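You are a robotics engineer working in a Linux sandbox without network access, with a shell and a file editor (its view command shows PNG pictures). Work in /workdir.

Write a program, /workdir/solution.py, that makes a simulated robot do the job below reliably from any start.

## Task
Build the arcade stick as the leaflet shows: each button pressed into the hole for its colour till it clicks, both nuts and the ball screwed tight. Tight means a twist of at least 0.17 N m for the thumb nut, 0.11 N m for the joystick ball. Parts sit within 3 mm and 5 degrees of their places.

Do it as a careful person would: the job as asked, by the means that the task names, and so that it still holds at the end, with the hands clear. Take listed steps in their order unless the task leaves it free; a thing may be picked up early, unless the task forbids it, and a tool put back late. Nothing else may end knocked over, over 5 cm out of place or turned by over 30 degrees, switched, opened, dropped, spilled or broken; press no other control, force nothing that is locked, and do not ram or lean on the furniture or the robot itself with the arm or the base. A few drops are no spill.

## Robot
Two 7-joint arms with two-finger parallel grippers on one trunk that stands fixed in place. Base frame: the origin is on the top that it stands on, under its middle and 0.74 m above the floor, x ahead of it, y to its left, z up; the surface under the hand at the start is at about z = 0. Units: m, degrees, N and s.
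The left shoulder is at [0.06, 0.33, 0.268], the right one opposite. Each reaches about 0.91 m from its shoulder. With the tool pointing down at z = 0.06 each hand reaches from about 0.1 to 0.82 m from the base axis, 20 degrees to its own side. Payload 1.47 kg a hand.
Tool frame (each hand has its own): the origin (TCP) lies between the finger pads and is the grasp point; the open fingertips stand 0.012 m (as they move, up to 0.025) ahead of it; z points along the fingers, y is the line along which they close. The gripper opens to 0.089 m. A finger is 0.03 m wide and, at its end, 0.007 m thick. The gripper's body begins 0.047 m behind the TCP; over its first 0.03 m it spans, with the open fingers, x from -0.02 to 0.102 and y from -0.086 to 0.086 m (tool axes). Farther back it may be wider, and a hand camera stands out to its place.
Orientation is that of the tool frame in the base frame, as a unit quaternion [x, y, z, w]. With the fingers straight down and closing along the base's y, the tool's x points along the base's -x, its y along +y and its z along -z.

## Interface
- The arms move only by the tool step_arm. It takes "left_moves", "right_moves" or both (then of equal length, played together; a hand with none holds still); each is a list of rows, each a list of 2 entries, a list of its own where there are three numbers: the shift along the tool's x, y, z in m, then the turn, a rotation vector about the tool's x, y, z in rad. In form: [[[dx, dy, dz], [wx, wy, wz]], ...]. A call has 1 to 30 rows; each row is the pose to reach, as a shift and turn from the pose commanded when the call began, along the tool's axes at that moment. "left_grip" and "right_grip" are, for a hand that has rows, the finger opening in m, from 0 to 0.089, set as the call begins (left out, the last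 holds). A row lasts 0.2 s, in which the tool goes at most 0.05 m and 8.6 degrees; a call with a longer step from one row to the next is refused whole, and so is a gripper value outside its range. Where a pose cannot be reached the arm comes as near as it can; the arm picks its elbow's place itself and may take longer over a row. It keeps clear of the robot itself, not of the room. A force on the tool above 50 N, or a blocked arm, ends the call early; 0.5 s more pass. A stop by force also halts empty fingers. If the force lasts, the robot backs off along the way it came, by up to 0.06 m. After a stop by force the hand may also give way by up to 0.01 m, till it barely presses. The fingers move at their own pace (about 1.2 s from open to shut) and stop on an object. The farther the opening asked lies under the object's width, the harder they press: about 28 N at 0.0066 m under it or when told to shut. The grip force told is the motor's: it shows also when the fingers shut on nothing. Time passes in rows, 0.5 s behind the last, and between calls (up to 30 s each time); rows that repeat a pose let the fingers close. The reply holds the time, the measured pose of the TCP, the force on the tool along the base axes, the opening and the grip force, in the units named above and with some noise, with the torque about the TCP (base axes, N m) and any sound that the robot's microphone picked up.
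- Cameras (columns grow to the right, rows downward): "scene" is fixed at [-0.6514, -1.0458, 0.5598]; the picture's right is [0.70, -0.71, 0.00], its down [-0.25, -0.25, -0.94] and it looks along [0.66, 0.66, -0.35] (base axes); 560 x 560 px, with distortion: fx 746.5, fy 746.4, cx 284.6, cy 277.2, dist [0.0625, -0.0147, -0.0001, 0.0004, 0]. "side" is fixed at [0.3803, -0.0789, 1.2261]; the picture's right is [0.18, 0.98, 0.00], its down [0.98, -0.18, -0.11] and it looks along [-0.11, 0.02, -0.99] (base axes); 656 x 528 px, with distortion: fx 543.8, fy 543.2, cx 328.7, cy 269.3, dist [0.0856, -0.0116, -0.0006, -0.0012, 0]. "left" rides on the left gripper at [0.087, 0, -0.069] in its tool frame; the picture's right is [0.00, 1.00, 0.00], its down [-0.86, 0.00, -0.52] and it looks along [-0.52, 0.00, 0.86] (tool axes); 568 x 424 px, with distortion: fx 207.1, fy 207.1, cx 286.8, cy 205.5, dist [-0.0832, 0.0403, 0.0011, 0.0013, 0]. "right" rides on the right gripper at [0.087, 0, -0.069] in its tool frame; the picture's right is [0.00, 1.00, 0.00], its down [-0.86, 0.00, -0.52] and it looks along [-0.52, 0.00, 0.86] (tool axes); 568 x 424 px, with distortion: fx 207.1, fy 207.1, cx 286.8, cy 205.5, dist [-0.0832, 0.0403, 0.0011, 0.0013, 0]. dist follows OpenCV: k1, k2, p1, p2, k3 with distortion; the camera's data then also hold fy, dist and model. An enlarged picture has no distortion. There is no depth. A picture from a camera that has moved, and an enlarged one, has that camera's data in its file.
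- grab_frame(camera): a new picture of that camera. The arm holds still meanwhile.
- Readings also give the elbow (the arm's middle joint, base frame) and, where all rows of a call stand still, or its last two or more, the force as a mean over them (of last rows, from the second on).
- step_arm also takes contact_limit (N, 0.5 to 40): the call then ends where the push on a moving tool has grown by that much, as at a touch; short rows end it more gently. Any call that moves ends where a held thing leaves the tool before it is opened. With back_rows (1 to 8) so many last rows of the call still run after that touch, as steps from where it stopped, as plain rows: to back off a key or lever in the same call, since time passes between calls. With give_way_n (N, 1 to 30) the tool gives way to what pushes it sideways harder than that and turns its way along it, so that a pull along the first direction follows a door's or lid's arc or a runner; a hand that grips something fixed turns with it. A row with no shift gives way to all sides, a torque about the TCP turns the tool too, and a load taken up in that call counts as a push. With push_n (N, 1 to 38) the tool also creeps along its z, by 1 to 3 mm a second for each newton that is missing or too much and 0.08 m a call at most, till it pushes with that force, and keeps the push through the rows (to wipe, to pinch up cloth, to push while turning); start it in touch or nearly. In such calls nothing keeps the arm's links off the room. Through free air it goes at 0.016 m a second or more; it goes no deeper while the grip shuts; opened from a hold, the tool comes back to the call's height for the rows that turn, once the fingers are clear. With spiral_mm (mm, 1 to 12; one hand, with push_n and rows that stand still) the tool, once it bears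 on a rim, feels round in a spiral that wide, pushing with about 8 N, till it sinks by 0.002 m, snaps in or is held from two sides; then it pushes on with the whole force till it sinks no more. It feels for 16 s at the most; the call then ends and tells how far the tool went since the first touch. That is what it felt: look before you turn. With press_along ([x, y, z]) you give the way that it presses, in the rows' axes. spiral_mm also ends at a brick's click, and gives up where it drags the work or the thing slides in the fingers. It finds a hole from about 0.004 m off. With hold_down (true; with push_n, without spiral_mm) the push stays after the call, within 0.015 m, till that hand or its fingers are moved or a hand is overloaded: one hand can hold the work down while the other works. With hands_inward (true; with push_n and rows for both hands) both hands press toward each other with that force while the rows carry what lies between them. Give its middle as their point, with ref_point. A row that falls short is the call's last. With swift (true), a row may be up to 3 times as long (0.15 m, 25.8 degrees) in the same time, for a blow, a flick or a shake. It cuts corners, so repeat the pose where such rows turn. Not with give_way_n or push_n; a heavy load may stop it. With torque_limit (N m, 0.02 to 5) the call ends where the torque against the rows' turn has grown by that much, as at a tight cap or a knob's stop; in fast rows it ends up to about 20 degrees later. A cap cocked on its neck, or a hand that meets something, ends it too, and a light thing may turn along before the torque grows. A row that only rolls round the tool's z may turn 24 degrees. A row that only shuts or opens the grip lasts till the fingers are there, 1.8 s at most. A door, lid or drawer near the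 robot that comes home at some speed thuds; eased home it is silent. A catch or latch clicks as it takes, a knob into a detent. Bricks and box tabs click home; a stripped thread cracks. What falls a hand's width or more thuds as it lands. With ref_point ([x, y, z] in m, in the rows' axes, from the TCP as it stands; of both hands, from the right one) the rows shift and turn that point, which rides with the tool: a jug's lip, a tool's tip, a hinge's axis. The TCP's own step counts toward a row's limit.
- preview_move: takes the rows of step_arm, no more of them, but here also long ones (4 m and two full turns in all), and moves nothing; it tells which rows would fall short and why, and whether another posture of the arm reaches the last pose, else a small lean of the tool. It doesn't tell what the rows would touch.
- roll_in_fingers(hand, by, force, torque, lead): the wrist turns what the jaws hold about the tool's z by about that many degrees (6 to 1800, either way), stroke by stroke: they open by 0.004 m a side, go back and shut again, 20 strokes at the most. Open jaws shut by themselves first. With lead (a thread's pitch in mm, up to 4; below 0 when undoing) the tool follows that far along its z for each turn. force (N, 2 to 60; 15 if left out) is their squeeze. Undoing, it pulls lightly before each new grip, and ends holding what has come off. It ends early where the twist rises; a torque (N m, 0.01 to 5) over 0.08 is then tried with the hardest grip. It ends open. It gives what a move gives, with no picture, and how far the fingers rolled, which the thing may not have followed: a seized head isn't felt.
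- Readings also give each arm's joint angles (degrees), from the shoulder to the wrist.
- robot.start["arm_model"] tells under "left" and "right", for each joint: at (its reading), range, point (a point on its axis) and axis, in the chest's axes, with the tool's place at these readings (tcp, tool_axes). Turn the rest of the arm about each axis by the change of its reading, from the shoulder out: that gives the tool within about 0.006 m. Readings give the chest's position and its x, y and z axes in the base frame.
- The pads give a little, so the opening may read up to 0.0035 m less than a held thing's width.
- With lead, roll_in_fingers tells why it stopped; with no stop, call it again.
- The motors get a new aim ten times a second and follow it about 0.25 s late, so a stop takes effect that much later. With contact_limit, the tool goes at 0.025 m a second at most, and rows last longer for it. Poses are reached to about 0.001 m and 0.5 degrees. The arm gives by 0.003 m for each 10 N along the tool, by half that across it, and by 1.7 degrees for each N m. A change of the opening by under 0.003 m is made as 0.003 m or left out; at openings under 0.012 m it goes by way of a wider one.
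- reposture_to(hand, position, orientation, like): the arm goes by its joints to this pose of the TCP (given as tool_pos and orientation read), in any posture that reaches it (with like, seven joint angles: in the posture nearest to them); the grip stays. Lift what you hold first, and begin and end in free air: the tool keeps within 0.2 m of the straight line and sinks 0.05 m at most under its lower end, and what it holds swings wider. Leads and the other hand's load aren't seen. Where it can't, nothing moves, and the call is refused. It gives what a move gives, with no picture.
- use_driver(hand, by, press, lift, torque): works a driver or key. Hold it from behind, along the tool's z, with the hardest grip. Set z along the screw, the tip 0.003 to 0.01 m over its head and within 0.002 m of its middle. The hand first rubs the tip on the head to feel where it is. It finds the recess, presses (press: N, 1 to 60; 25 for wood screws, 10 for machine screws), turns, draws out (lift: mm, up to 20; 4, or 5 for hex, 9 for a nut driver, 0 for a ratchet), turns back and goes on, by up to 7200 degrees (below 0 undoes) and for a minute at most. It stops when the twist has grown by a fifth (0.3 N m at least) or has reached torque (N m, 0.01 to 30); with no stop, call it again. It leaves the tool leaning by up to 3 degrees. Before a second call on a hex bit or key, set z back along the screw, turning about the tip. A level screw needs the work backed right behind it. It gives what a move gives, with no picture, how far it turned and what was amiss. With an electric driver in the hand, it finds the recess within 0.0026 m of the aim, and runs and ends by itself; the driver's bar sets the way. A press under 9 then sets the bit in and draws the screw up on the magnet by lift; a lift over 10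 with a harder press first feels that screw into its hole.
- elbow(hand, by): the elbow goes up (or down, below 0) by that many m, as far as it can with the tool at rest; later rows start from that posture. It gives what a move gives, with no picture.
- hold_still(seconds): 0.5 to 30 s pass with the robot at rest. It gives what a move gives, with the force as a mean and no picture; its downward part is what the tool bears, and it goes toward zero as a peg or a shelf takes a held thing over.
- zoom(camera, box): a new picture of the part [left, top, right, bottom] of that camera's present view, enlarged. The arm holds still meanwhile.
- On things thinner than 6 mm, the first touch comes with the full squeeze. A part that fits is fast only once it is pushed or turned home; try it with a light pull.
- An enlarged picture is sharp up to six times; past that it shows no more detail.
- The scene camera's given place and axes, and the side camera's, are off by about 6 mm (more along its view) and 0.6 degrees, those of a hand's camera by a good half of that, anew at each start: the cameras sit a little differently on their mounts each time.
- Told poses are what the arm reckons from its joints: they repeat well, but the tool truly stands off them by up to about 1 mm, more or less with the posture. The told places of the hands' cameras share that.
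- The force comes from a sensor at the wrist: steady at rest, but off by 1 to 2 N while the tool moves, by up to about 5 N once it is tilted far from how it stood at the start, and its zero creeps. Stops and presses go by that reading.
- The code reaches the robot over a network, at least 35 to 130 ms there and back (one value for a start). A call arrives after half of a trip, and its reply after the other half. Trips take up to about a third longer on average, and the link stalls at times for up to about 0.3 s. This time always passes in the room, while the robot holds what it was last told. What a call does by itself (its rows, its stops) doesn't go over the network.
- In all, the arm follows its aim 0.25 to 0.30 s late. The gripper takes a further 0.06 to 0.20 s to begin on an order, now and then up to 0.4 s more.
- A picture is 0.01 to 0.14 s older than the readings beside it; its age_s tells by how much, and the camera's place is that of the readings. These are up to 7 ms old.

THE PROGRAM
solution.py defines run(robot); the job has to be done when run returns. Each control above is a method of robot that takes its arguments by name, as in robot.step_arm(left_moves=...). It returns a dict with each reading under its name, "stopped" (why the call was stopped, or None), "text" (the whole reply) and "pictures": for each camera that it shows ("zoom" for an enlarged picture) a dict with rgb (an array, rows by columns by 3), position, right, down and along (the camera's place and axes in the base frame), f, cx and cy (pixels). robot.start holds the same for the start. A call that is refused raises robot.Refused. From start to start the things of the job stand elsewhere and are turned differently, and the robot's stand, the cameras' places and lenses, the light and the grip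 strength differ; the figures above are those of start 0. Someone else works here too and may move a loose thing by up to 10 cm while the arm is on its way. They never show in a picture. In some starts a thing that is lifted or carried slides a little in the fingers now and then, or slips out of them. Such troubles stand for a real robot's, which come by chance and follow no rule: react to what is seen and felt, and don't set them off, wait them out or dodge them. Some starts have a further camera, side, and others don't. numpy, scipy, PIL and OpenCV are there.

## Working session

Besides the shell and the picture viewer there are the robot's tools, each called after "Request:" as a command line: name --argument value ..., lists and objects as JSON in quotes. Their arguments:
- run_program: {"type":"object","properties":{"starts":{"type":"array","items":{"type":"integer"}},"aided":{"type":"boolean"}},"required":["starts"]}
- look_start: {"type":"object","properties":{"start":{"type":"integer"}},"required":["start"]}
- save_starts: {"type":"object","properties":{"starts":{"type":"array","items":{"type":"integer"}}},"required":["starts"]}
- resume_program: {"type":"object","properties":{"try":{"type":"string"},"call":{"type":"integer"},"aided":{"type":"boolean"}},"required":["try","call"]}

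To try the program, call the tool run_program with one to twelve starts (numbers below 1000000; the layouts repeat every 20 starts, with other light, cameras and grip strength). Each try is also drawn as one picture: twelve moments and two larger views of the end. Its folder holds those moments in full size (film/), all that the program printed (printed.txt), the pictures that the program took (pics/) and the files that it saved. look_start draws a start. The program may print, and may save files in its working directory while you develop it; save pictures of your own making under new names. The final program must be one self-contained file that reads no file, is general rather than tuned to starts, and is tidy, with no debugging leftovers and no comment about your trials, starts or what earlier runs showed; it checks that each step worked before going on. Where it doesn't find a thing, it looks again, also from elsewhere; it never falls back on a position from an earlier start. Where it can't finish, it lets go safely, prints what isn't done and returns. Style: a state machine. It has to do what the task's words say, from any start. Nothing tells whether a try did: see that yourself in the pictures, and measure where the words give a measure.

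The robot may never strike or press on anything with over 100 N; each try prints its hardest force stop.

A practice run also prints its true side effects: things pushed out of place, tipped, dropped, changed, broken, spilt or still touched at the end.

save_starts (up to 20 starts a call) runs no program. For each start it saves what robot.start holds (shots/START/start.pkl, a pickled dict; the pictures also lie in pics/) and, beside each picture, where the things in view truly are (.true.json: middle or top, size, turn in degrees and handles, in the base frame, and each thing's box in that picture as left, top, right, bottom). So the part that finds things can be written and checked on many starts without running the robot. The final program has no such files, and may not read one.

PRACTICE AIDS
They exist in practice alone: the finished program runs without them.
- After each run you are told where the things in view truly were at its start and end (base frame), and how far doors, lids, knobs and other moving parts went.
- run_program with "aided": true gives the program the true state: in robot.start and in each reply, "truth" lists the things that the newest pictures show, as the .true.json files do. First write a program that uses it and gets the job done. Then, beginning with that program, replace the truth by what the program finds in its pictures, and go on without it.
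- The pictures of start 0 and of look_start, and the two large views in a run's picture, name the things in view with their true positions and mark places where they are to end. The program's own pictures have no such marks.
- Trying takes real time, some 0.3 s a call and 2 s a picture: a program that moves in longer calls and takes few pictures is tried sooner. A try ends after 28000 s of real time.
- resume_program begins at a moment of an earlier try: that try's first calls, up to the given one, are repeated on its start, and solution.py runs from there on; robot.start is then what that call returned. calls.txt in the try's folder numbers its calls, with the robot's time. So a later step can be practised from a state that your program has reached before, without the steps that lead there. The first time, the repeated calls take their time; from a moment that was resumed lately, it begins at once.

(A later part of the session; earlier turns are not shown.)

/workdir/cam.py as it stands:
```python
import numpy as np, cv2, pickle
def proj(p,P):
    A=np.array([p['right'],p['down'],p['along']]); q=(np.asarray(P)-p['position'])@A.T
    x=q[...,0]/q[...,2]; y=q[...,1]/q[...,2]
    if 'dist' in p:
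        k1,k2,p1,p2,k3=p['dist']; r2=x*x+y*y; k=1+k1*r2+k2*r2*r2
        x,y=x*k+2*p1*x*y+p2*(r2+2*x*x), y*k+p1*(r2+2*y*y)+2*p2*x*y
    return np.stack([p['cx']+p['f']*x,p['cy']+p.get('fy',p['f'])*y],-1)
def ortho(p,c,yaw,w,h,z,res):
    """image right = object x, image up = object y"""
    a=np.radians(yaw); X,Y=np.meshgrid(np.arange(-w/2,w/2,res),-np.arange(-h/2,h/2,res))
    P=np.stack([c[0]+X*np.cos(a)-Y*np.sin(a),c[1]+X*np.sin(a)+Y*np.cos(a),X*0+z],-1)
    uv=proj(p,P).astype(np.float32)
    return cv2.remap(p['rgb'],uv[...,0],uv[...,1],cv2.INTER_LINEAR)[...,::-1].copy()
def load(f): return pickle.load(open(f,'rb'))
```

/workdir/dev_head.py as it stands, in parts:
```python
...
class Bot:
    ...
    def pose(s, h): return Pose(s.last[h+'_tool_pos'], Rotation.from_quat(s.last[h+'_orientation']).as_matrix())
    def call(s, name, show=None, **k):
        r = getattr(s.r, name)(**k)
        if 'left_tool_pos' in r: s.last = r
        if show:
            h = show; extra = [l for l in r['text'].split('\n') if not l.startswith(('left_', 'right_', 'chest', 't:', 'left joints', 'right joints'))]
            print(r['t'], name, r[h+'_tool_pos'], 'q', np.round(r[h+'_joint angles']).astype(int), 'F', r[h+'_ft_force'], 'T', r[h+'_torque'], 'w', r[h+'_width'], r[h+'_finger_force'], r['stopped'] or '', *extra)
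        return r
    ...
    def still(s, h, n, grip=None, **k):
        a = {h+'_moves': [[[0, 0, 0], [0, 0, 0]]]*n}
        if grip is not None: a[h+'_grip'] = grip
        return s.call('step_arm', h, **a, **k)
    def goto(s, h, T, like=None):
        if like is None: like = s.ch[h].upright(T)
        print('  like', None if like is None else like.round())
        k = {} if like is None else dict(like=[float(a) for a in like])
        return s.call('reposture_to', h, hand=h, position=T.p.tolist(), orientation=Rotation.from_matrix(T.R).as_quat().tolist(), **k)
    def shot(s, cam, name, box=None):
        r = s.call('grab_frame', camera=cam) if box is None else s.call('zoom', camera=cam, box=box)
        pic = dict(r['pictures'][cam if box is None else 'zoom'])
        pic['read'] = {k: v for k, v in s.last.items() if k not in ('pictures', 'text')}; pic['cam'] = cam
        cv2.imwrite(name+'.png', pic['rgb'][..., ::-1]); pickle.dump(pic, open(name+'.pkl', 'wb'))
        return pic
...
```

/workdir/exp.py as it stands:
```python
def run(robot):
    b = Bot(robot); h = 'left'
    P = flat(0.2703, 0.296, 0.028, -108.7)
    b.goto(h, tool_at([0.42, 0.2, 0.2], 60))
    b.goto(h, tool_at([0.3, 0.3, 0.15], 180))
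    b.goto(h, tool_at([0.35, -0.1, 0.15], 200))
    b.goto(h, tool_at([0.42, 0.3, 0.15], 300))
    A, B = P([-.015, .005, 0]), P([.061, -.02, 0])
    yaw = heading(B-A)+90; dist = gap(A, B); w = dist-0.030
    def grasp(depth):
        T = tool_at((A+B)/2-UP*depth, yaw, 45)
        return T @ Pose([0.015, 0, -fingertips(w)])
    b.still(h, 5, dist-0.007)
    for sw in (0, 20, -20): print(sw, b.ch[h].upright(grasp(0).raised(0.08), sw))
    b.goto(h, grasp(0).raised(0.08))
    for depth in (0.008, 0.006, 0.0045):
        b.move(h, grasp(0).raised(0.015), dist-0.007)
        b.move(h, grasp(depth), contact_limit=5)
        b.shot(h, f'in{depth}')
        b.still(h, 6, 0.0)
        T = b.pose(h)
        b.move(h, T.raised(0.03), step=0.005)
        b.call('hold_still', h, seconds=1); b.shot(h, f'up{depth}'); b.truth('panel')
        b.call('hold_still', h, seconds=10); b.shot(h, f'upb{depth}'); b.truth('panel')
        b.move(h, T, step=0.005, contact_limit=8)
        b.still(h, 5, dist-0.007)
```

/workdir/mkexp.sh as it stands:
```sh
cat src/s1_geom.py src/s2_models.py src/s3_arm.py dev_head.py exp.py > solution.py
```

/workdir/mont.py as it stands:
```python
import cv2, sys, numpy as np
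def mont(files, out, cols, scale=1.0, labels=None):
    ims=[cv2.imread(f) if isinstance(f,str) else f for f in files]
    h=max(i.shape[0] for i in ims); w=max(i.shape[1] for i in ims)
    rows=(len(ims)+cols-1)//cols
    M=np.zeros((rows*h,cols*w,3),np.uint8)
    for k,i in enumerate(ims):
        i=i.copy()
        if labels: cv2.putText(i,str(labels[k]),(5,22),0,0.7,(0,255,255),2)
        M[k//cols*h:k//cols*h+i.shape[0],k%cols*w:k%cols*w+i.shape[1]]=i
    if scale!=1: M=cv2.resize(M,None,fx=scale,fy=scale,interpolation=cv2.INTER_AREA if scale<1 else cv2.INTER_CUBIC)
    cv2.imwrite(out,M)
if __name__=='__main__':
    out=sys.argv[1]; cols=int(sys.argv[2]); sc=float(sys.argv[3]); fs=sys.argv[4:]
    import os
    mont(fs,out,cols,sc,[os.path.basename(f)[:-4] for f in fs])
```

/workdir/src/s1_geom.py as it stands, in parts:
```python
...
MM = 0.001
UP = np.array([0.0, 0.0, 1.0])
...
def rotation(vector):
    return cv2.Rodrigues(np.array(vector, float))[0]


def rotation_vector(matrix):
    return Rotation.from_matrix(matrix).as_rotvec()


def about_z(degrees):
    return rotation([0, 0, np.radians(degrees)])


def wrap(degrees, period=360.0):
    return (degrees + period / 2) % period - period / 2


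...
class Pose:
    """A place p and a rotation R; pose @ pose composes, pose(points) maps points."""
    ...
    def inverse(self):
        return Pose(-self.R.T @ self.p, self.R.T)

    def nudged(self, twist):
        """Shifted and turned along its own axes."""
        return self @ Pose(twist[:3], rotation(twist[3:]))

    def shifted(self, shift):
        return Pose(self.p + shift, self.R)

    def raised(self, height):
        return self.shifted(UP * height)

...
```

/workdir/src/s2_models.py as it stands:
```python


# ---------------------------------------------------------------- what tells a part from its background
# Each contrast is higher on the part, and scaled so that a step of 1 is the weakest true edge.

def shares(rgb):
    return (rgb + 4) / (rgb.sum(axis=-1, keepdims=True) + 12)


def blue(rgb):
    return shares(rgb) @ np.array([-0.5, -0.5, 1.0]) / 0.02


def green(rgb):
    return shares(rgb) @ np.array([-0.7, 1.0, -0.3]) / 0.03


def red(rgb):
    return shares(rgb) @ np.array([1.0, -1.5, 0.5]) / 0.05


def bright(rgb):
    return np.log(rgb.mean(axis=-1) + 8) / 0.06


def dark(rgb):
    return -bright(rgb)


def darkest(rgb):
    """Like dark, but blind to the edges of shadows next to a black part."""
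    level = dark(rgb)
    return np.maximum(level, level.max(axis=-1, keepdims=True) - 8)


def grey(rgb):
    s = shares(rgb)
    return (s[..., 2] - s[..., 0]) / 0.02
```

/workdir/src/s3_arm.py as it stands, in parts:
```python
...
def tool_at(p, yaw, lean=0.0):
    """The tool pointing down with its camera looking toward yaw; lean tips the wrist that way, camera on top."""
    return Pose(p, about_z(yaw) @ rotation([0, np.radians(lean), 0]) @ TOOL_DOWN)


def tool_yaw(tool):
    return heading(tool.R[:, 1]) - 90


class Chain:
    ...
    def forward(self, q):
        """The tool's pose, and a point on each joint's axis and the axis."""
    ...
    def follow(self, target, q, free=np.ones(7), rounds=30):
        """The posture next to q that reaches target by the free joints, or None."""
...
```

View /workdir/my/a.png

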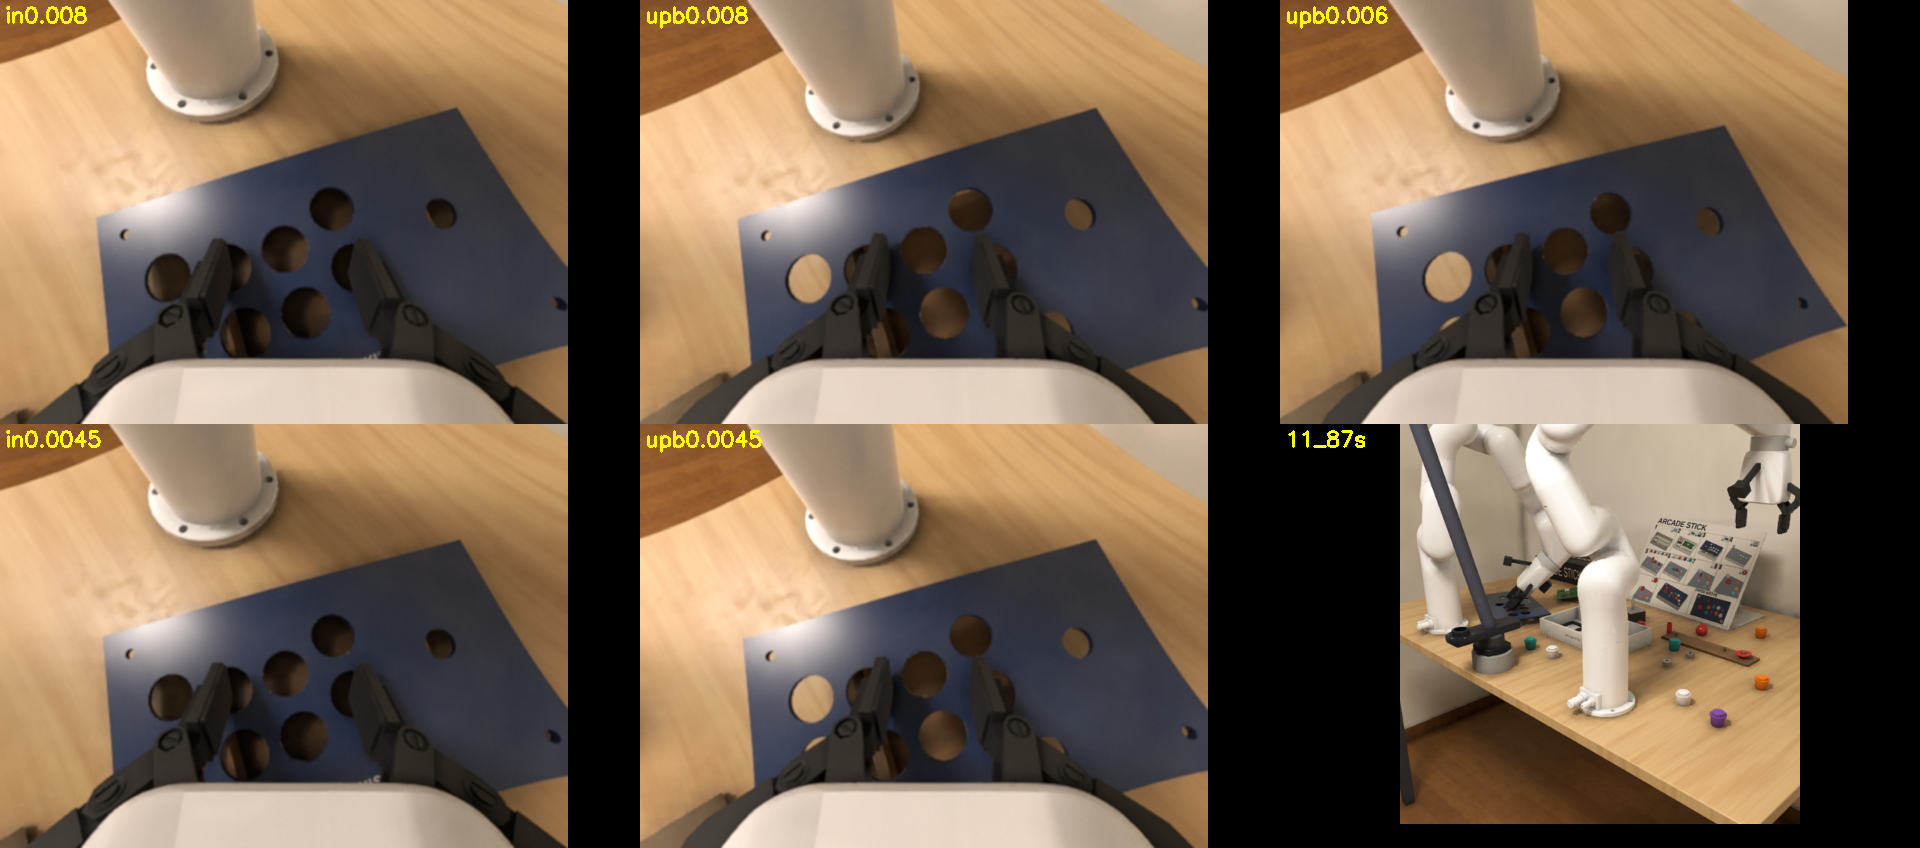

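```bash
cd /workdir
python3 - <<'E'
import json,glob,numpy as np
rows=[]
for s in range(20):
    T={}
    for f in glob.glob(f'shots/{s}/pics/*.true.json'):
        for t in json.load(open(f))['things']: T[(t['name'],tuple(t['centre']))]=t
    for (n,c) in T:
        c=np.array(c); dl=np.hypot(*(c[:2]-[.06,.33])); dr=np.hypot(*(c[:2]-[.06,-.33])); d0=np.hypot(*c[:2])
        okl=.22<dl<.69; okr=.22<dr<.69
        near=min([np.hypot(*(c[:2]-np.array(o[:2]))) for m,o in T if (m,o)!=(n,tuple(c))])
        if not(okl or okr) or d0<.13 or near<.06 or min(dl,dr)<.17: print(s,n,c,f'L{dl:.3f} R{dr:.3f} pole{d0:.3f} near{near:.3f}')
E
```

```text
0 purple arcade button [ 0.175 -0.239  0.015] L0.581 R0.147 pole0.296 near0.142
0 white arcade button [ 0.171 -0.451  0.015] L0.789 R0.164 pole0.482 near0.101
1 purple arcade button [0.079 0.202 0.015] L0.129 R0.532 pole0.217 near0.232
1 orange arcade button [ 0.165 -0.251  0.015] L0.590 R0.131 pole0.300 near0.127
2 shaft sleeve [0.523 0.031 0.015] L0.551 R0.587 pole0.524 near0.045
2 purple arcade button [0.518 0.076 0.015] L0.524 R0.612 pole0.524 near0.045
3 thumb nut [ 0.115 -0.042  0.007] L0.376 R0.293 pole0.122 near0.100
3 white arcade button [ 0.103 -0.236  0.015] L0.568 R0.103 pole0.257 near0.093
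3 purple arcade button [ 0.026 -0.106  0.015] L0.437 R0.227 pole0.109 near0.110
4 thumb nut [0.274 0.051 0.007] L0.352 R0.437 pole0.279 near0.056
4 teal arcade button [0.33  0.057 0.015] L0.384 R0.472 pole0.335 near0.056
4 white arcade button [ 0.205 -0.277  0.015] L0.624 R0.154 pole0.345 near0.093
5 thumb nut [ 0.156 -0.484  0.007] L0.820 R0.181 pole0.509 near0.114
5 teal arcade button [ 0.13  -0.239  0.015] L0.573 R0.115 pole0.272 near0.149
5 orange arcade button [ 0.19  -0.375  0.015] L0.717 R0.138 pole0.420 near0.106
5 white arcade button [-0.009 -0.427  0.015] L0.760 R0.119 pole0.427 near0.175
6 teal arcade button [0.064 0.234 0.015] L0.096 R0.564 pole0.243 near0.266
6 purple arcade button [ 0.058 -0.064  0.015] L0.394 R0.266 pole0.086 near0.111
7 button panel [0.247 0.396 0.026] L0.198 R0.750 pole0.467 near0.244
7 shaft sleeve [ 0.257 -0.298  0.015] L0.658 R0.200 pole0.394 near0.047
7 thumb nut [ 0.267 -0.252  0.007] L0.618 R0.221 pole0.367 near0.047
7 teal arcade button [ 0.099 -0.03   0.015] L0.362 R0.303 pole0.103 near0.088
8 teal arcade button [ 0.19  -0.273  0.015] L0.617 R0.142 pole0.333 near0.066
8 purple arcade button [ 0.096 -0.176  0.015] L0.507 R0.158 pole0.200 near0.135
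9 orange arcade button [ 0.143 -0.425  0.015] L0.760 R0.126 pole0.448 near0.087
9 white arcade button [ 0.081 -0.516  0.015] L0.846 R0.187 pole0.522 near0.093
9 purple arcade button [ 0.229 -0.437  0.015] L0.785 R0.200 pole0.493 near0.087
9 teal arcade button [ 0.033 -0.436  0.015] L0.766 R0.109 pole0.437 near0.093
9 purple arcade button [ 0.135 -0.251  0.015] L0.586 R0.109 pole0.285 near0.145
10 thumb nut [0.463 0.102 0.007] L0.463 R0.591 pole0.474 near0.054
10 purple arcade button [ 0.027 -0.228  0.015] L0.559 R0.107 pole0.230 near0.107
10 orange arcade button [0.068 0.104 0.015] L0.226 R0.434 pole0.124 near0.116
10 white arcade button [0.089 0.218 0.015] L0.116 R0.549 pole0.235 near0.116
10 start button [0.41  0.113 0.015] L0.412 R0.565 pole0.425 near0.054
11 shaft sleeve [ 0.275 -0.375  0.015] L0.737 R0.220 pole0.465 near0.074
11 thumb nut [ 0.154 -0.449  0.007] L0.785 R0.152 pole0.475 near0.071
11 teal arcade button [ 0.221 -0.426  0.015] L0.773 R0.187 pole0.480 near0.071
11 white arcade button [ 0.072 -0.487  0.015] L0.817 R0.157 pole0.492 near0.090
13 orange arcade button [ 0.108 -0.004  0.015] L0.337 R0.330 pole0.108 near0.163
14 white arcade button [0.046 0.11  0.015] L0.220 R0.440 pole0.119 near0.111
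15 purple arcade button [ 0.193 -0.226  0.015] L0.572 R0.169 pole0.297 near0.108
16 button panel [0.223 0.476 0.026] L0.219 R0.822 pole0.526 near0.248
16 white arcade button [0.139 0.243 0.015] L0.118 R0.578 pole0.280 near0.128
17 shaft sleeve [ 0.215 -0.058  0.015] L0.418 R0.313 pole0.223 near0.046
17 thumb nut [ 0.058 -0.232  0.007] L0.562 R0.098 pole0.239 near0.135
17 teal arcade button [0.113 0.008 0.015] L0.326 R0.342 pole0.113 near0.091
17 purple arcade button [ 0.259 -0.043  0.015] L0.423 R0.349 pole0.263 near0.046
18 white arcade button [ 0.086 -0.22   0.015] L0.551 R0.113 pole0.236 near0.087
18 white arcade button [ 0.172 -0.204  0.015] L0.546 R0.169 pole0.267 near0.087
19 white arcade button [ 0.216 -0.346  0.015] L0.694 R0.157 pole0.408 near0.083
19 start button [ 0.139 -0.237  0.015] L0.572 R0.122 pole0.275 near0.133
```

```bash
cd /workdir; cat > exp.py <<'E'
def run(robot):
    b = Bot(robot); h = 'right'; ch = b.ch[h]
    def prev(T, n=1):
        D = b.pose(h).inverse() @ T
        r = robot.preview_move(**{h+'_moves': [[D.p.tolist(), rotation_vector(D.R).tolist()]]})
        return r
    def flipped(T, az):
        q = np.array([az, -20, 0, 150, 170, -50, 0.]); tool, _, axes = ch.forward(q)
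        q[6] = wrap(tool_yaw(T)-tool_yaw(tool))*np.sign(axes[6, 2])
        q = ch.follow(T, q, np.array([1, 1, 1, 1, 0, 1, 1]), 60)
        if q is not None: q[6] = wrap(q[6])
        return q
    base = np.array([.06, -.33, 0]); az = -104
    u = about_z(az)[:, 0]
    b.still(h, 5, 0.045)
    b.goto(h, tool_at(base+u*.3+UP*.12, az+180))
    for r in (.24, .22, .2, .18, .16, .14, .11):
        rep = prev(tool_at(base+u*r+UP*.05, az+180))
        print(r, rep['text'][:330])
    print(rep.keys())
    for r in (.2, .16, .13, .109):
        for dy in (30, 60):
            T = tool_at(base+u*r+UP*.1, az+180+dy)
            try:
                b.goto(h, T, flipped(T, az)); print('  ', r, dy, prev(T.raised(-.05))['text'][:300])
            except robot.Refused as e: print(r, dy, 'refused', str(e)[:200])
    b.shot('scene', 'near'); b.shot('side', 'near2')
    b.goto(h, tool_at([.35, -.4, .1], 150))
    T = b.pose(h); rng = np.random.default_rng(0)
    for k in range(3):
        G = T.shifted(rng.normal(size=3)*.02)
        for i in range(4):
            D = b.pose(h).inverse() @ G; row = [D.p.tolist(), rotation_vector(D.R).tolist()]
            rows = [[(D.p*j/3).tolist(), (rotation_vector(D.R)*j/3).tolist()] for j in (1, 2, 3)] if i == 0 else [row]
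            b.call('step_arm', right_moves=rows); E = b.pose(h).inverse() @ G
            b.call('hold_still', seconds=0.5); E2 = b.pose(h).inverse() @ G
            print(i, (E.p*1e3).round(1), np.degrees(rotation_vector(E.R)).round(2), '|', (E2.p*1e3).round(1), np.degrees(rotation_vector(E2.R)).round(2))
E
sh mkexp.sh
```

```text
(no output)
```

Request:
run_program --starts '[1]'

```text
start 1: the program ran to its end; ended at 51 s after 50 calls; force stops 0; side effects: none; picture: runs/007_start1/film.png
truly, at the start (base frame, m): circuit board middle [0.395, 0.528, 0.016], turned 116.0 degrees; joystick unit middle [0.397, 0.295, 0.039], turned -102.0 degrees; button panel middle [0.195, 0.543, 0.026], turned -101.0 degrees; shaft sleeve middle [0.494, 0.052, 0.015], turned 29.0 degrees; dust washer middle [0.404, -0.175, 0.019], turned -90.0 degrees; thumb nut middle [0.328, -0.072, 0.007], turned 164.0 degrees; thumb nut middle [0.223, -0.138, 0.007], turned 16.0 degrees; orange arcade button middle [0.498, -0.144, 0.015], turned -11.0 degrees; teal arcade button middle [0.323, -0.243, 0.015], turned -108.0 degrees; white arcade button middle [0.493, -0.022, 0.015], turned -106.0 degrees; purple arcade button middle [0.08, -0.121, 0.015], turned 80.0 degrees; teal arcade button middle [0.166, -0.013, 0.015], turned 29.0 degrees; purple arcade button middle [0.079, 0.202, 0.015], turned 8.0 degrees; orange arcade button middle [0.165, -0.251, 0.015], turned -163.0 degrees; white arcade button middle [0.438, 0.117, 0.015], turned 109.0 degrees; start button middle [0.301, -0.148, 0.015], turned 133.0 degrees
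truly, at the end (base frame, m): circuit board middle [0.395, 0.528, 0.016], turned 116.0 degrees; joystick unit middle [0.397, 0.295, 0.039], turned -102.0 degrees; button panel middle [0.195, 0.543, 0.026], turned -101.0 degrees; shaft sleeve middle [0.494, 0.052, 0.015], turned 29.0 degrees; dust washer middle [0.404, -0.175, 0.019], turned -90.0 degrees; thumb nut middle [0.328, -0.072, 0.007], turned 164.0 degrees; thumb nut middle [0.223, -0.138, 0.007], turned 16.0 degrees; orange arcade button middle [0.498, -0.144, 0.015], turned -11.0 degrees; teal arcade button middle [0.323, -0.243, 0.015], turned -108.0 degrees; white arcade button middle [0.493, -0.022, 0.015], turned -106.0 degrees; purple arcade button middle [0.08, -0.121, 0.015], turned 80.0 degrees; teal arcade button middle [0.166, -0.013, 0.015], turned 29.0 degrees; purple arcade button middle [0.079, 0.202, 0.015], turned 8.0 degrees; orange arcade button middle [0.165, -0.251, 0.015], turned -163.0 degrees; white arcade button middle [0.438, 0.117, 0.015], turned 109.0 degrees; start button middle [0.301, -0.148, 0.015], turned 133.0 degrees
es the last pose from here; it does with the tool turned by [13.0, 8.0, 0.0] degrees about the base axes)
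dict_keys(['stopped', 'text', 'right hand would fall short', 'pictures'])
  like [-67. -12. -32. 152. 170. -39. 163.]
12.2 reposture_to [0.0124, -0.5236, 0.1001] q [-68 -12 -31 151 170 -39 164] F [0.0, -0.4, -0.2] T [0.06, 0.0, 0.0] w 0.0452 0.1 
   0.2 30 every row is in reach
  like [-67. -12. -32. 151. 170. -39. 133.]
13.7 reposture_to [0.0118, -0.5241, 0.0998] q [-66 -12 -33 151 170 -39 133] F [0.0, 0.0, 0.1] T [0.01, 0.01, 0.0] w 0.0452 0.0 
   0.2 60 every row is in reach
  like [-79. -20. -19. 159. 170. -40. 165.]
15.3 reposture_to [0.0216, -0.485, 0.1001] q [-76 -20 -22 159 169 -40 166] F [0.1, -0.2, 0.1] T [0.03, 0.02, 0.0] w 0.0452 0.0 
   0.16 30 every row is in reach
  like [-79. -20. -19. 159. 170. -40. 135.]
16.9 reposture_to [0.0214, -0.4854, 0.1] q [-77 -20 -21 159 169 -40 135] F [0.1, -0.3, -0.4] T [0.05, 0.02, -0.01] w 0.0452 0.1 
   0.16 60 every row is in reach
  like [-82. -26. -15. 165. 170. -42. 166.]
18.5 reposture_to [0.0283, -0.4559, 0.1] q [-82 -27 -15 165 170 -41 166] F [0.1, 0.0, -0.2] T [0.0, 0.02, 0.0] w 0.0452 0.1 
   0.13 30 every row is in reach
  like [-82. -26. -15. 165. 170. -42. 136.]
20.1 reposture_to [0.0282, -0.4562, 0.0998] q [-81 -26 -16 165 170 -41 136] F [0.2, 0.1, -0.1] T [-0.02, 0.03, 0.0] w 0.0452 0.0 
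   0.13 60 every row is in reach
  like [-83. -32. -13. 168. 170. -43. 167.]
0.109 30 refused it found no way there; nothing moved
  like [-83. -32. -13. 168. 170. -43. 137.]
0.109 60 refused it found no way there; nothing moved
  like [-14. -21.   0. 161.   0.  40.  16.]
26.1 reposture_to [0.35, -0.4002, 0.1004] q [-14 -21   0 161   0  40  16] F [0.4, -0.3, 0.0] T [0.04, 0.06, 0.01] w 0.0452 0.1 
0 [-0.1  0.6  0.3] [0. 0. 0.] | [ 0.   0.6 -0. ] [0. 0. 0.]
1 [ 0.4 -0.9 -0.1] [0. 0. 0.] | [ 0.4 -0.9 -0.1] [0. 0. 0.]
2 [ 0.   0.6 -0.3] [0. 0. 0.] | [ 0.   0.6 -0.3] [0. 0. 0.]
3 [-0.4 -0.4 -0.4] [0. 0. 0.] | [-0.4 -0.4 -0.4] [0. 0. 0.]
0 [0.4 0.6 1. ] [0. 0. 0.] | [0.4 0.6 1. ] [0. 0. 0.]
1 [-0.2 -0.4 -0.1] [0. 0. 0.] | [-0.2 -0.3 -0.1] [0. 0. 0.]
2 [-0.2 -0.3 -0.1] [0. 0. 0.] | [-0.2 -0.3 -0.1] [0. 0. 0.]
3 [ 0.4  0.3 -0.2] [0. 0. 0.] | [ 0.3  0.2 -0.1] [0. 0. 0.]
0 [ 0.5  0.6 -0.3] [ 0.14  0.08 -0.  ] | [ 0.5  0.3 -0.1] [0. 0. 0.]
1 [-1.2 -0.2 -0. ] [0. 0. 0.] | [-1.  -0.1 -0. ] [0. 0. 0.]
2 [ 0.4  0.4 -0.2] [0. 0. 0.] | [ 0.3  0.4 -0.1] [0. 0. 0.]
3 [-0.5 -0.9 -0.1] [0. 0. 0.] | [-0.5 -0.9 -0.1] [0. 0. 0.]
```

```bash
cd /workdir/runs/007_start1; head -40 printed.txt | cut -c1-330;  python3 ../../mont.py ../../my/a.png 2 1 near.png near2.png
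```

```text
2.5 step_arm [0.5007, -0.0212, 0.2461] q [  13   14   24   98   -6   69 -141] F [0.0, 0.1, 0.0] T [-0.01, 0.0, 0.0] w 0.0452 0.1 
  like [-104.  -24.    0.  160.    0.   44.    0.]
6.2 reposture_to [-0.0125, -0.621, 0.1202] q [-101  -24   -3  160   -2   44    1] F [0.1, 0.0, -0.3] T [0.01, 0.02, 0.01] w 0.0452 0.0 
0.24 every row is in reach
0.22 every row is in reach
0.2 every row is in reach
0.18 every row is in reach
0.16 right hand would fall short: row 1 (row 1: joint 4 at its end (1 is at the shoulder); short by 0.015 m and 0.0 degrees; another posture of the arm reaches the last pose)
0.14 right hand would fall short: row 1 (row 1: joint 4 at its end (1 is at the shoulder); short by 0.029 m and 0.0 degrees; another posture of the arm reaches the last pose)
0.11 right hand would fall short: row 1 (row 1: joint 4 at its end (1 is at the shoulder); short by 0.056 m and 0.0 degrees; no clear posture reaches the last pose from here; it does with the tool turned by [13.0, 8.0, 0.0] degrees about the base axes)
dict_keys(['stopped', 'text', 'right hand would fall short', 'pictures'])
  like [-67. -12. -32. 152. 170. -39. 163.]
12.2 reposture_to [0.0124, -0.5236, 0.1001] q [-68 -12 -31 151 170 -39 164] F [0.0, -0.4, -0.2] T [0.06, 0.0, 0.0] w 0.0452 0.1 
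   0.2 30 every row is in reach
  like [-67. -12. -32. 151. 170. -39. 133.]
13.7 reposture_to [0.0118, -0.5241, 0.0998] q [-66 -12 -33 151 170 -39 133] F [0.0, 0.0, 0.1] T [0.01, 0.01, 0.0] w 0.0452 0.0 
   0.2 60 every row is in reach
  like [-79. -20. -19. 159. 170. -40. 165.]
15.3 reposture_to [0.0216, -0.485, 0.1001] q [-76 -20 -22 159 169 -40 166] F [0.1, -0.2, 0.1] T [0.03, 0.02, 0.0] w 0.0452 0.0 
   0.16 30 every row is in reach
  like [-79. -20. -19. 159. 170. -40. 135.]
16.9 reposture_to [0.0214, -0.4854, 0.1] q [-77 -20 -21 159 169 -40 135] F [0.1, -0.3, -0.4] T [0.05, 0.02, -0.01] w 0.0452 0.1 
   0.16 60 every row is in reach
  like [-82. -26. -15. 165. 170. -42. 166.]
18.5 reposture_to [0.0283, -0.4559, 0.1] q [-82 -27 -15 165 170 -41 166] F [0.1, 0.0, -0.2] T [0.0, 0.02, 0.0] w 0.0452 0.1 
   0.13 30 every row is in reach
  like [-82. -26. -15. 165. 170. -42. 136.]
20.1 reposture_to [0.0282, -0.4562, 0.0998] q [-81 -26 -16 165 170 -41 136] F [0.2, 0.1, -0.1] T [-0.02, 0.03, 0.0] w 0.0452 0.0 
   0.13 60 every row is in reach
  like [-83. -32. -13. 168. 170. -43. 167.]
0.109 30 refused it found no way there; nothing moved
  like [-83. -32. -13. 168. 170. -43. 137.]
0.109 60 refused it found no way there; nothing moved
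  like [-14. -21.   0. 161.   0.  40.  16.]
26.1 reposture_to [0.35, -0.4002, 0.1004] q [-14 -21   0 161   0  40  16] F [0.4, -0.3, 0.0] T [0.04, 0.06, 0.01] w 0.0452 0.1 
0 [-0.1  0.6  0.3] [0. 0. 0.] | [ 0.   0.6 -0. ] [0. 0. 0.]
1 [ 0.4 -0.9 -0.1] [0. 0. 0.] | [ 0.4 -0.9 -0.1] [0. 0. 0.]
2 [ 0.   0.6 -0.3] [0. 0. 0.] | [ 0.   0.6 -0.3] [0. 0. 0.]
3 [-0.4 -0.4 -0.4] [0. 0. 0.] | [-0.4 -0.4 -0.4] [0. 0. 0.]
0 [0.4 0.6 1. ] [0. 0. 0.] | [0.4 0.6 1. ] [0. 0. 0.]
```

```bash
cd /workdir; cat > exp.py <<'E'
def run(robot):
    b = Bot(robot); h = 'right'
    G = tool_at([.35, -.4, .15], 150); b.goto(h, G)
    def seq(name, moves, **k):
        nonlocal G
        out = []
        for d, n, st in moves:
            d = np.array(d)*MM
            rows = [[(d*(j+1)/n).tolist(), [0, 0, 0]] for j in range(n)]; rows += rows[-1:]*st
            b.call('step_arm', right_moves=rows, **k); G = G.nudged(np.r_[d, 0, 0, 0])
            out.append(' '.join(f'{v:.1f}' for v in (G.inverse() @ b.pose(h)).p*1e3))
        print(name, ' | '.join(out))
    seq('zero', [([0, 0, 0], 1, 0)]*4)
    seq('x.2', [([.2, 0, 0], 1, 0)]*8)
    seq('x1', [([1, 0, 0], 1, 0)]*8)
    seq('z2', [([0, 0, 2], 1, 0)]*8)
    seq('z-2s', [([0, 0, -2], 1, 3)]*8)
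    seq('z10', [([0, 0, 10], 5, 1), ([0, 0, -10], 5, 1)]*4)
    seq('z10c', [([0, 0, 10], 5, 1), ([0, 0, -10], 5, 1)]*4, contact_limit=5)
    seq('y30', [([0, 30, 0], 2, 1), ([0, -30, 0], 2, 1)]*4)
    seq('zero', [([0, 0, 0], 1, 0)]*4)
    base = np.array([.06, -.33, 0]); az = -104; u = about_z(az)[:, 0]
    b.still(h, 5, 0.045); b.goto(h, tool_at(base+u*.3+UP*.12, az+180))
    def prev(T):
        D = b.pose(h).inverse() @ T
        return robot.preview_move(**{h+'_moves': [[D.p.tolist(), rotation_vector(D.R).tolist()]]})['text']
    for r in (.12, .105):
        for dy in (0, 90, 180):
            for lean in (0, 10, 20, 30):
                T = tool_at(base+u*r+UP*.05, az+180+dy); T = Pose(T.p, rotation(np.cross(UP, u)*np.radians(lean)) @ T.R)
                t = prev(T); print(r, dy, lean, t[-150:].replace('degrees', 'deg').replace('reaches the last pose', ''))
E
sh mkexp.sh
```

```text
(no output)
```

Request:
run_program --starts '[1]'

```text
start 1: the program ran to its end; ended at 92 s after 91 calls; force stops 0; side effects: none; picture: runs/008_start1/film.png
truly, at the start (base frame, m): circuit board middle [0.395, 0.528, 0.016], turned 116.0 degrees; joystick unit middle [0.397, 0.295, 0.039], turned -102.0 degrees; button panel middle [0.195, 0.543, 0.026], turned -101.0 degrees; shaft sleeve middle [0.494, 0.052, 0.015], turned 29.0 degrees; dust washer middle [0.404, -0.175, 0.019], turned -90.0 degrees; thumb nut middle [0.328, -0.072, 0.007], turned 164.0 degrees; thumb nut middle [0.223, -0.138, 0.007], turned 16.0 degrees; orange arcade button middle [0.498, -0.144, 0.015], turned -11.0 degrees; teal arcade button middle [0.323, -0.243, 0.015], turned -108.0 degrees; white arcade button middle [0.493, -0.022, 0.015], turned -106.0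 degrees; purple arcade button middle [0.08, -0.121, 0.015], turned 80.0 degrees; teal arcade button middle [0.166, -0.013, 0.015], turned 29.0 degrees; purple arcade button middle [0.079, 0.202, 0.015], turned 8.0 degrees; orange arcade button middle [0.165, -0.251, 0.015], turned -163.0 degrees; white arcade button middle [0.438, 0.117, 0.015], turned 109.0 degrees; start button middle [0.301, -0.148, 0.015], turned 133.0 degrees
truly, at the end (base frame, m): circuit board middle [0.395, 0.528, 0.016], turned 116.0 degrees; joystick unit middle [0.397, 0.295, 0.039], turned -102.0 degrees; button panel middle [0.195, 0.543, 0.026], turned -101.0 degrees; shaft sleeve middle [0.494, 0.052, 0.015], turned 29.0 degrees; dust washer middle [0.404, -0.175, 0.019], turned -90.0 degrees; thumb nut middle [0.328, -0.072, 0.007], turned 164.0 degrees; thumb nut middle [0.223, -0.138, 0.007], turned 16.0 degrees; orange arcade button middle [0.498, -0.144, 0.015], turned -11.0 degrees; teal arcade button middle [0.323, -0.243, 0.015], turned -108.0 degrees; white arcade button middle [0.493, -0.022, 0.015], turned -106.0 degrees; purple arcade button middle [0.08, -0.121, 0.015], turned 80.0 degrees; teal arcade button middle [0.166, -0.013, 0.015], turned 29.0 degrees; purple arcade button middle [0.079, 0.202, 0.015], turned 8.0 degrees; orange arcade button middle [0.165, -0.251, 0.015], turned -163.0 degrees; white arcade button middle [0.438, 0.117, 0.015], turned 109.0 degrees; start button middle [0.301, -0.148, 0.015], turned 133.0 degrees
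-3  159   -2   45    1] F [0.2, -0.4, -0.2] T [0.06, 0.05, 0.0] w 0.0452 0.1 
0.12 0 0 short: row 1 (row 1: joint 2, 4 at its end (1 is at the shoulder); short by 0.046 m and 0.0 deg; another posture of the arm )
0.12 0 10 every row is in reach
0.12 0 20 every row is in reach
0.12 0 30 every row is in reach
0.12 90 0 6 m and 20.0 deg; no clear posture  from here; it does with the tool turned by [15.0, -4.0, 0.0] deg about the base axes)
0.12 90 10 06 m and 3.0 deg; no clear posture  from here; it does with the tool turned by [15.0, -4.0, 0.0] deg about the base axes)
0.12 90 20 every row is in reach
0.12 90 30 every row is in reach
0.12 180 0 2 m and 48.0 deg; no clear posture  from here; it does with the tool turned by [29.0, -7.0, 0.0] deg about the base axes)
0.12 180 10 2 m and 29.0 deg; no clear posture  from here; it does with the tool turned by [26.0, 15.0, 4.0] deg about the base axes)
0.12 180 20 18 m and 17.0 deg; no clear posture  from here; it does with the tool turned by [13.0, 7.0, 4.0] deg about the base axes)
0.12 180 30 every row is in reach
0.105 0 0 059 m and 0.0 deg; no clear posture  from here; it does with the tool turned by [13.0, 8.0, 0.0] deg about the base axes)
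0.105 0 10 short: row 1 (row 1: joint 2, 4 at its end (1 is at the shoulder); short by 0.018 m and 1.0 deg; another posture of the arm )
0.105 0 20 every row is in reach
0.105 0 30 every row is in reach
0.105 90 0 hort: row 1 (row 1: joint 2, 4 at its end (1 is at the shoulder); short by 0.059 m and 24.0 deg; no clear posture  from here)
0.105 90 10 uld fall short: row 1 (row 1: the arm would meet the robot's body; short by 0.022 m and 9.0 deg; no clear posture  from here)
0.105 90 20 ould fall short: row 1 (row 1: the arm would meet the robot's body; short by 0.01 m and 4.0 deg; no clear posture  from here)
0.105 90 30 4 m and 2.0 deg; no clear posture  from here; it does with the tool turned by [25.0, 13.0, 11.0] deg about the base axes)
0.105 180 0 hort: row 1 (row 1: joint 4, 7 at its end (1 is at the shoulder); short by 0.061 m and 52.0 deg; no clear posture  from here)
0.105 180 10 2 m and 35.0 deg; no clear posture  from here; it does with the tool turned by [29.0, -7.0, 0.0] deg about the base axes)
0.105 180 20 9 m and 25.0 deg; no clear posture  from here; it does with the tool turned by [15.0, -4.0, 0.0] deg about the base axes)
0.105 180 30 15 m and 13.0 deg; no clear posture  from here; it does with the tool turned by [12.0, 6.0, 5.0] deg about the base axes)
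```

```bash
cd /workdir/runs/008_start1; head -24 printed.txt | cut -c1-230
```

```text
  like [-14. -28.   0. 157.   0.  51.  16.]
3.9 reposture_to [0.3499, -0.4001, 0.1495] q [-14 -28   0 157   0  51  16] F [-0.1, -0.3, 0.2] T [0.06, -0.01, 0.01] w 0.0889 0.1 
zero 0.1 0.0 0.5 | 0.2 -0.0 0.5 | 0.2 -0.0 0.5 | 0.2 -0.0 0.5
x.2 0.0 -0.0 0.5 | -0.2 -0.0 0.5 | -0.4 -0.0 0.5 | -0.6 -0.0 0.5 | 0.2 -0.5 0.5 | -0.1 -0.4 0.6 | -0.3 -0.4 0.6 | -0.5 -0.4 0.6
x1 0.0 -0.0 -0.4 | -0.3 -0.4 -0.2 | 0.1 0.1 -0.2 | -0.0 -0.6 -0.1 | 0.2 -0.0 -0.1 | -0.7 -0.3 -0.1 | -0.4 0.2 0.1 | -0.5 -0.5 -0.2
z2 -0.5 -0.3 0.0 | -0.7 -0.3 0.2 | -0.3 -0.2 0.3 | -0.2 -0.1 -0.5 | 0.1 -0.2 -0.3 | -0.2 -0.3 -0.2 | -0.4 -0.2 0.2 | -0.2 -0.3 0.3
z-2s -0.2 -0.2 0.5 | -0.3 -0.1 0.5 | -0.3 -0.3 0.1 | -0.3 -0.3 0.5 | -0.2 -0.5 0.4 | -0.2 -0.2 0.3 | -0.4 -0.2 0.1 | -0.6 -0.1 0.3
z10 -0.3 -0.2 -0.0 | -0.2 -0.3 0.3 | -0.2 -0.1 -0.2 | -0.1 0.1 -0.3 | -0.1 0.1 0.1 | -0.1 0.1 -0.3 | -0.4 0.3 -0.0 | -0.3 -0.4 0.0
z10c 0.2 -0.2 0.3 | 0.1 -0.3 0.2 | -0.4 -0.2 0.1 | -0.1 -0.5 0.2 | 0.0 -0.5 -0.0 | 0.3 -0.4 -0.2 | -0.2 -0.3 -0.0 | -0.6 -0.1 0.0
y30 -0.1 -0.1 0.0 | -0.1 -0.0 0.1 | -0.5 0.4 0.0 | -0.2 -0.1 0.1 | 0.2 0.1 -0.1 | -0.1 -0.2 0.4 | -0.1 0.9 -0.1 | 0.2 -0.1 0.2
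zero 0.1 0.2 0.2 | 0.1 0.2 0.2 | 0.1 0.2 0.2 | 0.1 0.2 0.2
86.0 step_arm [0.3583, -0.405, 0.1498] q [-14 -26   0 156   0  50  16] F [0.1, -0.3, -0.1] T [0.04, 0.02, 0.0] w 0.0452 0.1 
  like [-104.  -24.    0.  160.    0.   44.    0.]
88.6 reposture_to [-0.0133, -0.621, 0.12] q [-102  -24   -3  159   -2   45    1] F [0.2, -0.4, -0.2] T [0.06, 0.05, 0.0] w 0.0452 0.1 
0.12 0 0 short: row 1 (row 1: joint 2, 4 at its end (1 is at the shoulder); short by 0.046 m and 0.0 deg; another posture of the arm )
0.12 0 10 every row is in reach
0.12 0 20 every row is in reach
0.12 0 30 every row is in reach
0.12 90 0 6 m and 20.0 deg; no clear posture  from here; it does with the tool turned by [15.0, -4.0, 0.0] deg about the base axes)
0.12 90 10 06 m and 3.0 deg; no clear posture  from here; it does with the tool turned by [15.0, -4.0, 0.0] deg about the base axes)
0.12 90 20 every row is in reach
0.12 90 30 every row is in reach
0.12 180 0 2 m and 48.0 deg; no clear posture  from here; it does with the tool turned by [29.0, -7.0, 0.0] deg about the base axes)
0.12 180 10 2 m and 29.0 deg; no clear posture  from here; it does with the tool turned by [26.0, 15.0, 4.0] deg about the base axes)
```

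```bash
cd /workdir
python3 - <<'E'
from cam import *
from mont import mont
ims=[]
for s,c in ((9,'scene'),(9,'left'),(9,'side'),(11,'scene'),(5,'scene'),(2,'scene')):
    p=load(f'shots/{s}/start.pkl')['pictures'][c]; im=p['rgb'][...,::-1].copy()
    for y in (.5,.6,.7,.8,.9,1.0):
        for z,col in ((0,(0,255,0)),):
            uv=proj(p,[[x,y,z] for x in np.linspace(0,.8,20)]); 
            if abs(uv).max()<3000: cv2.polylines(im,[np.int32(uv)],False,col,1); cv2.putText(im,str(y),tuple(np.int32(uv[-1])),0,.4,(0,0,255))
    ims.append(im)
mont(ims,'my/a.png',3)
E
```

```text
(no output)
```

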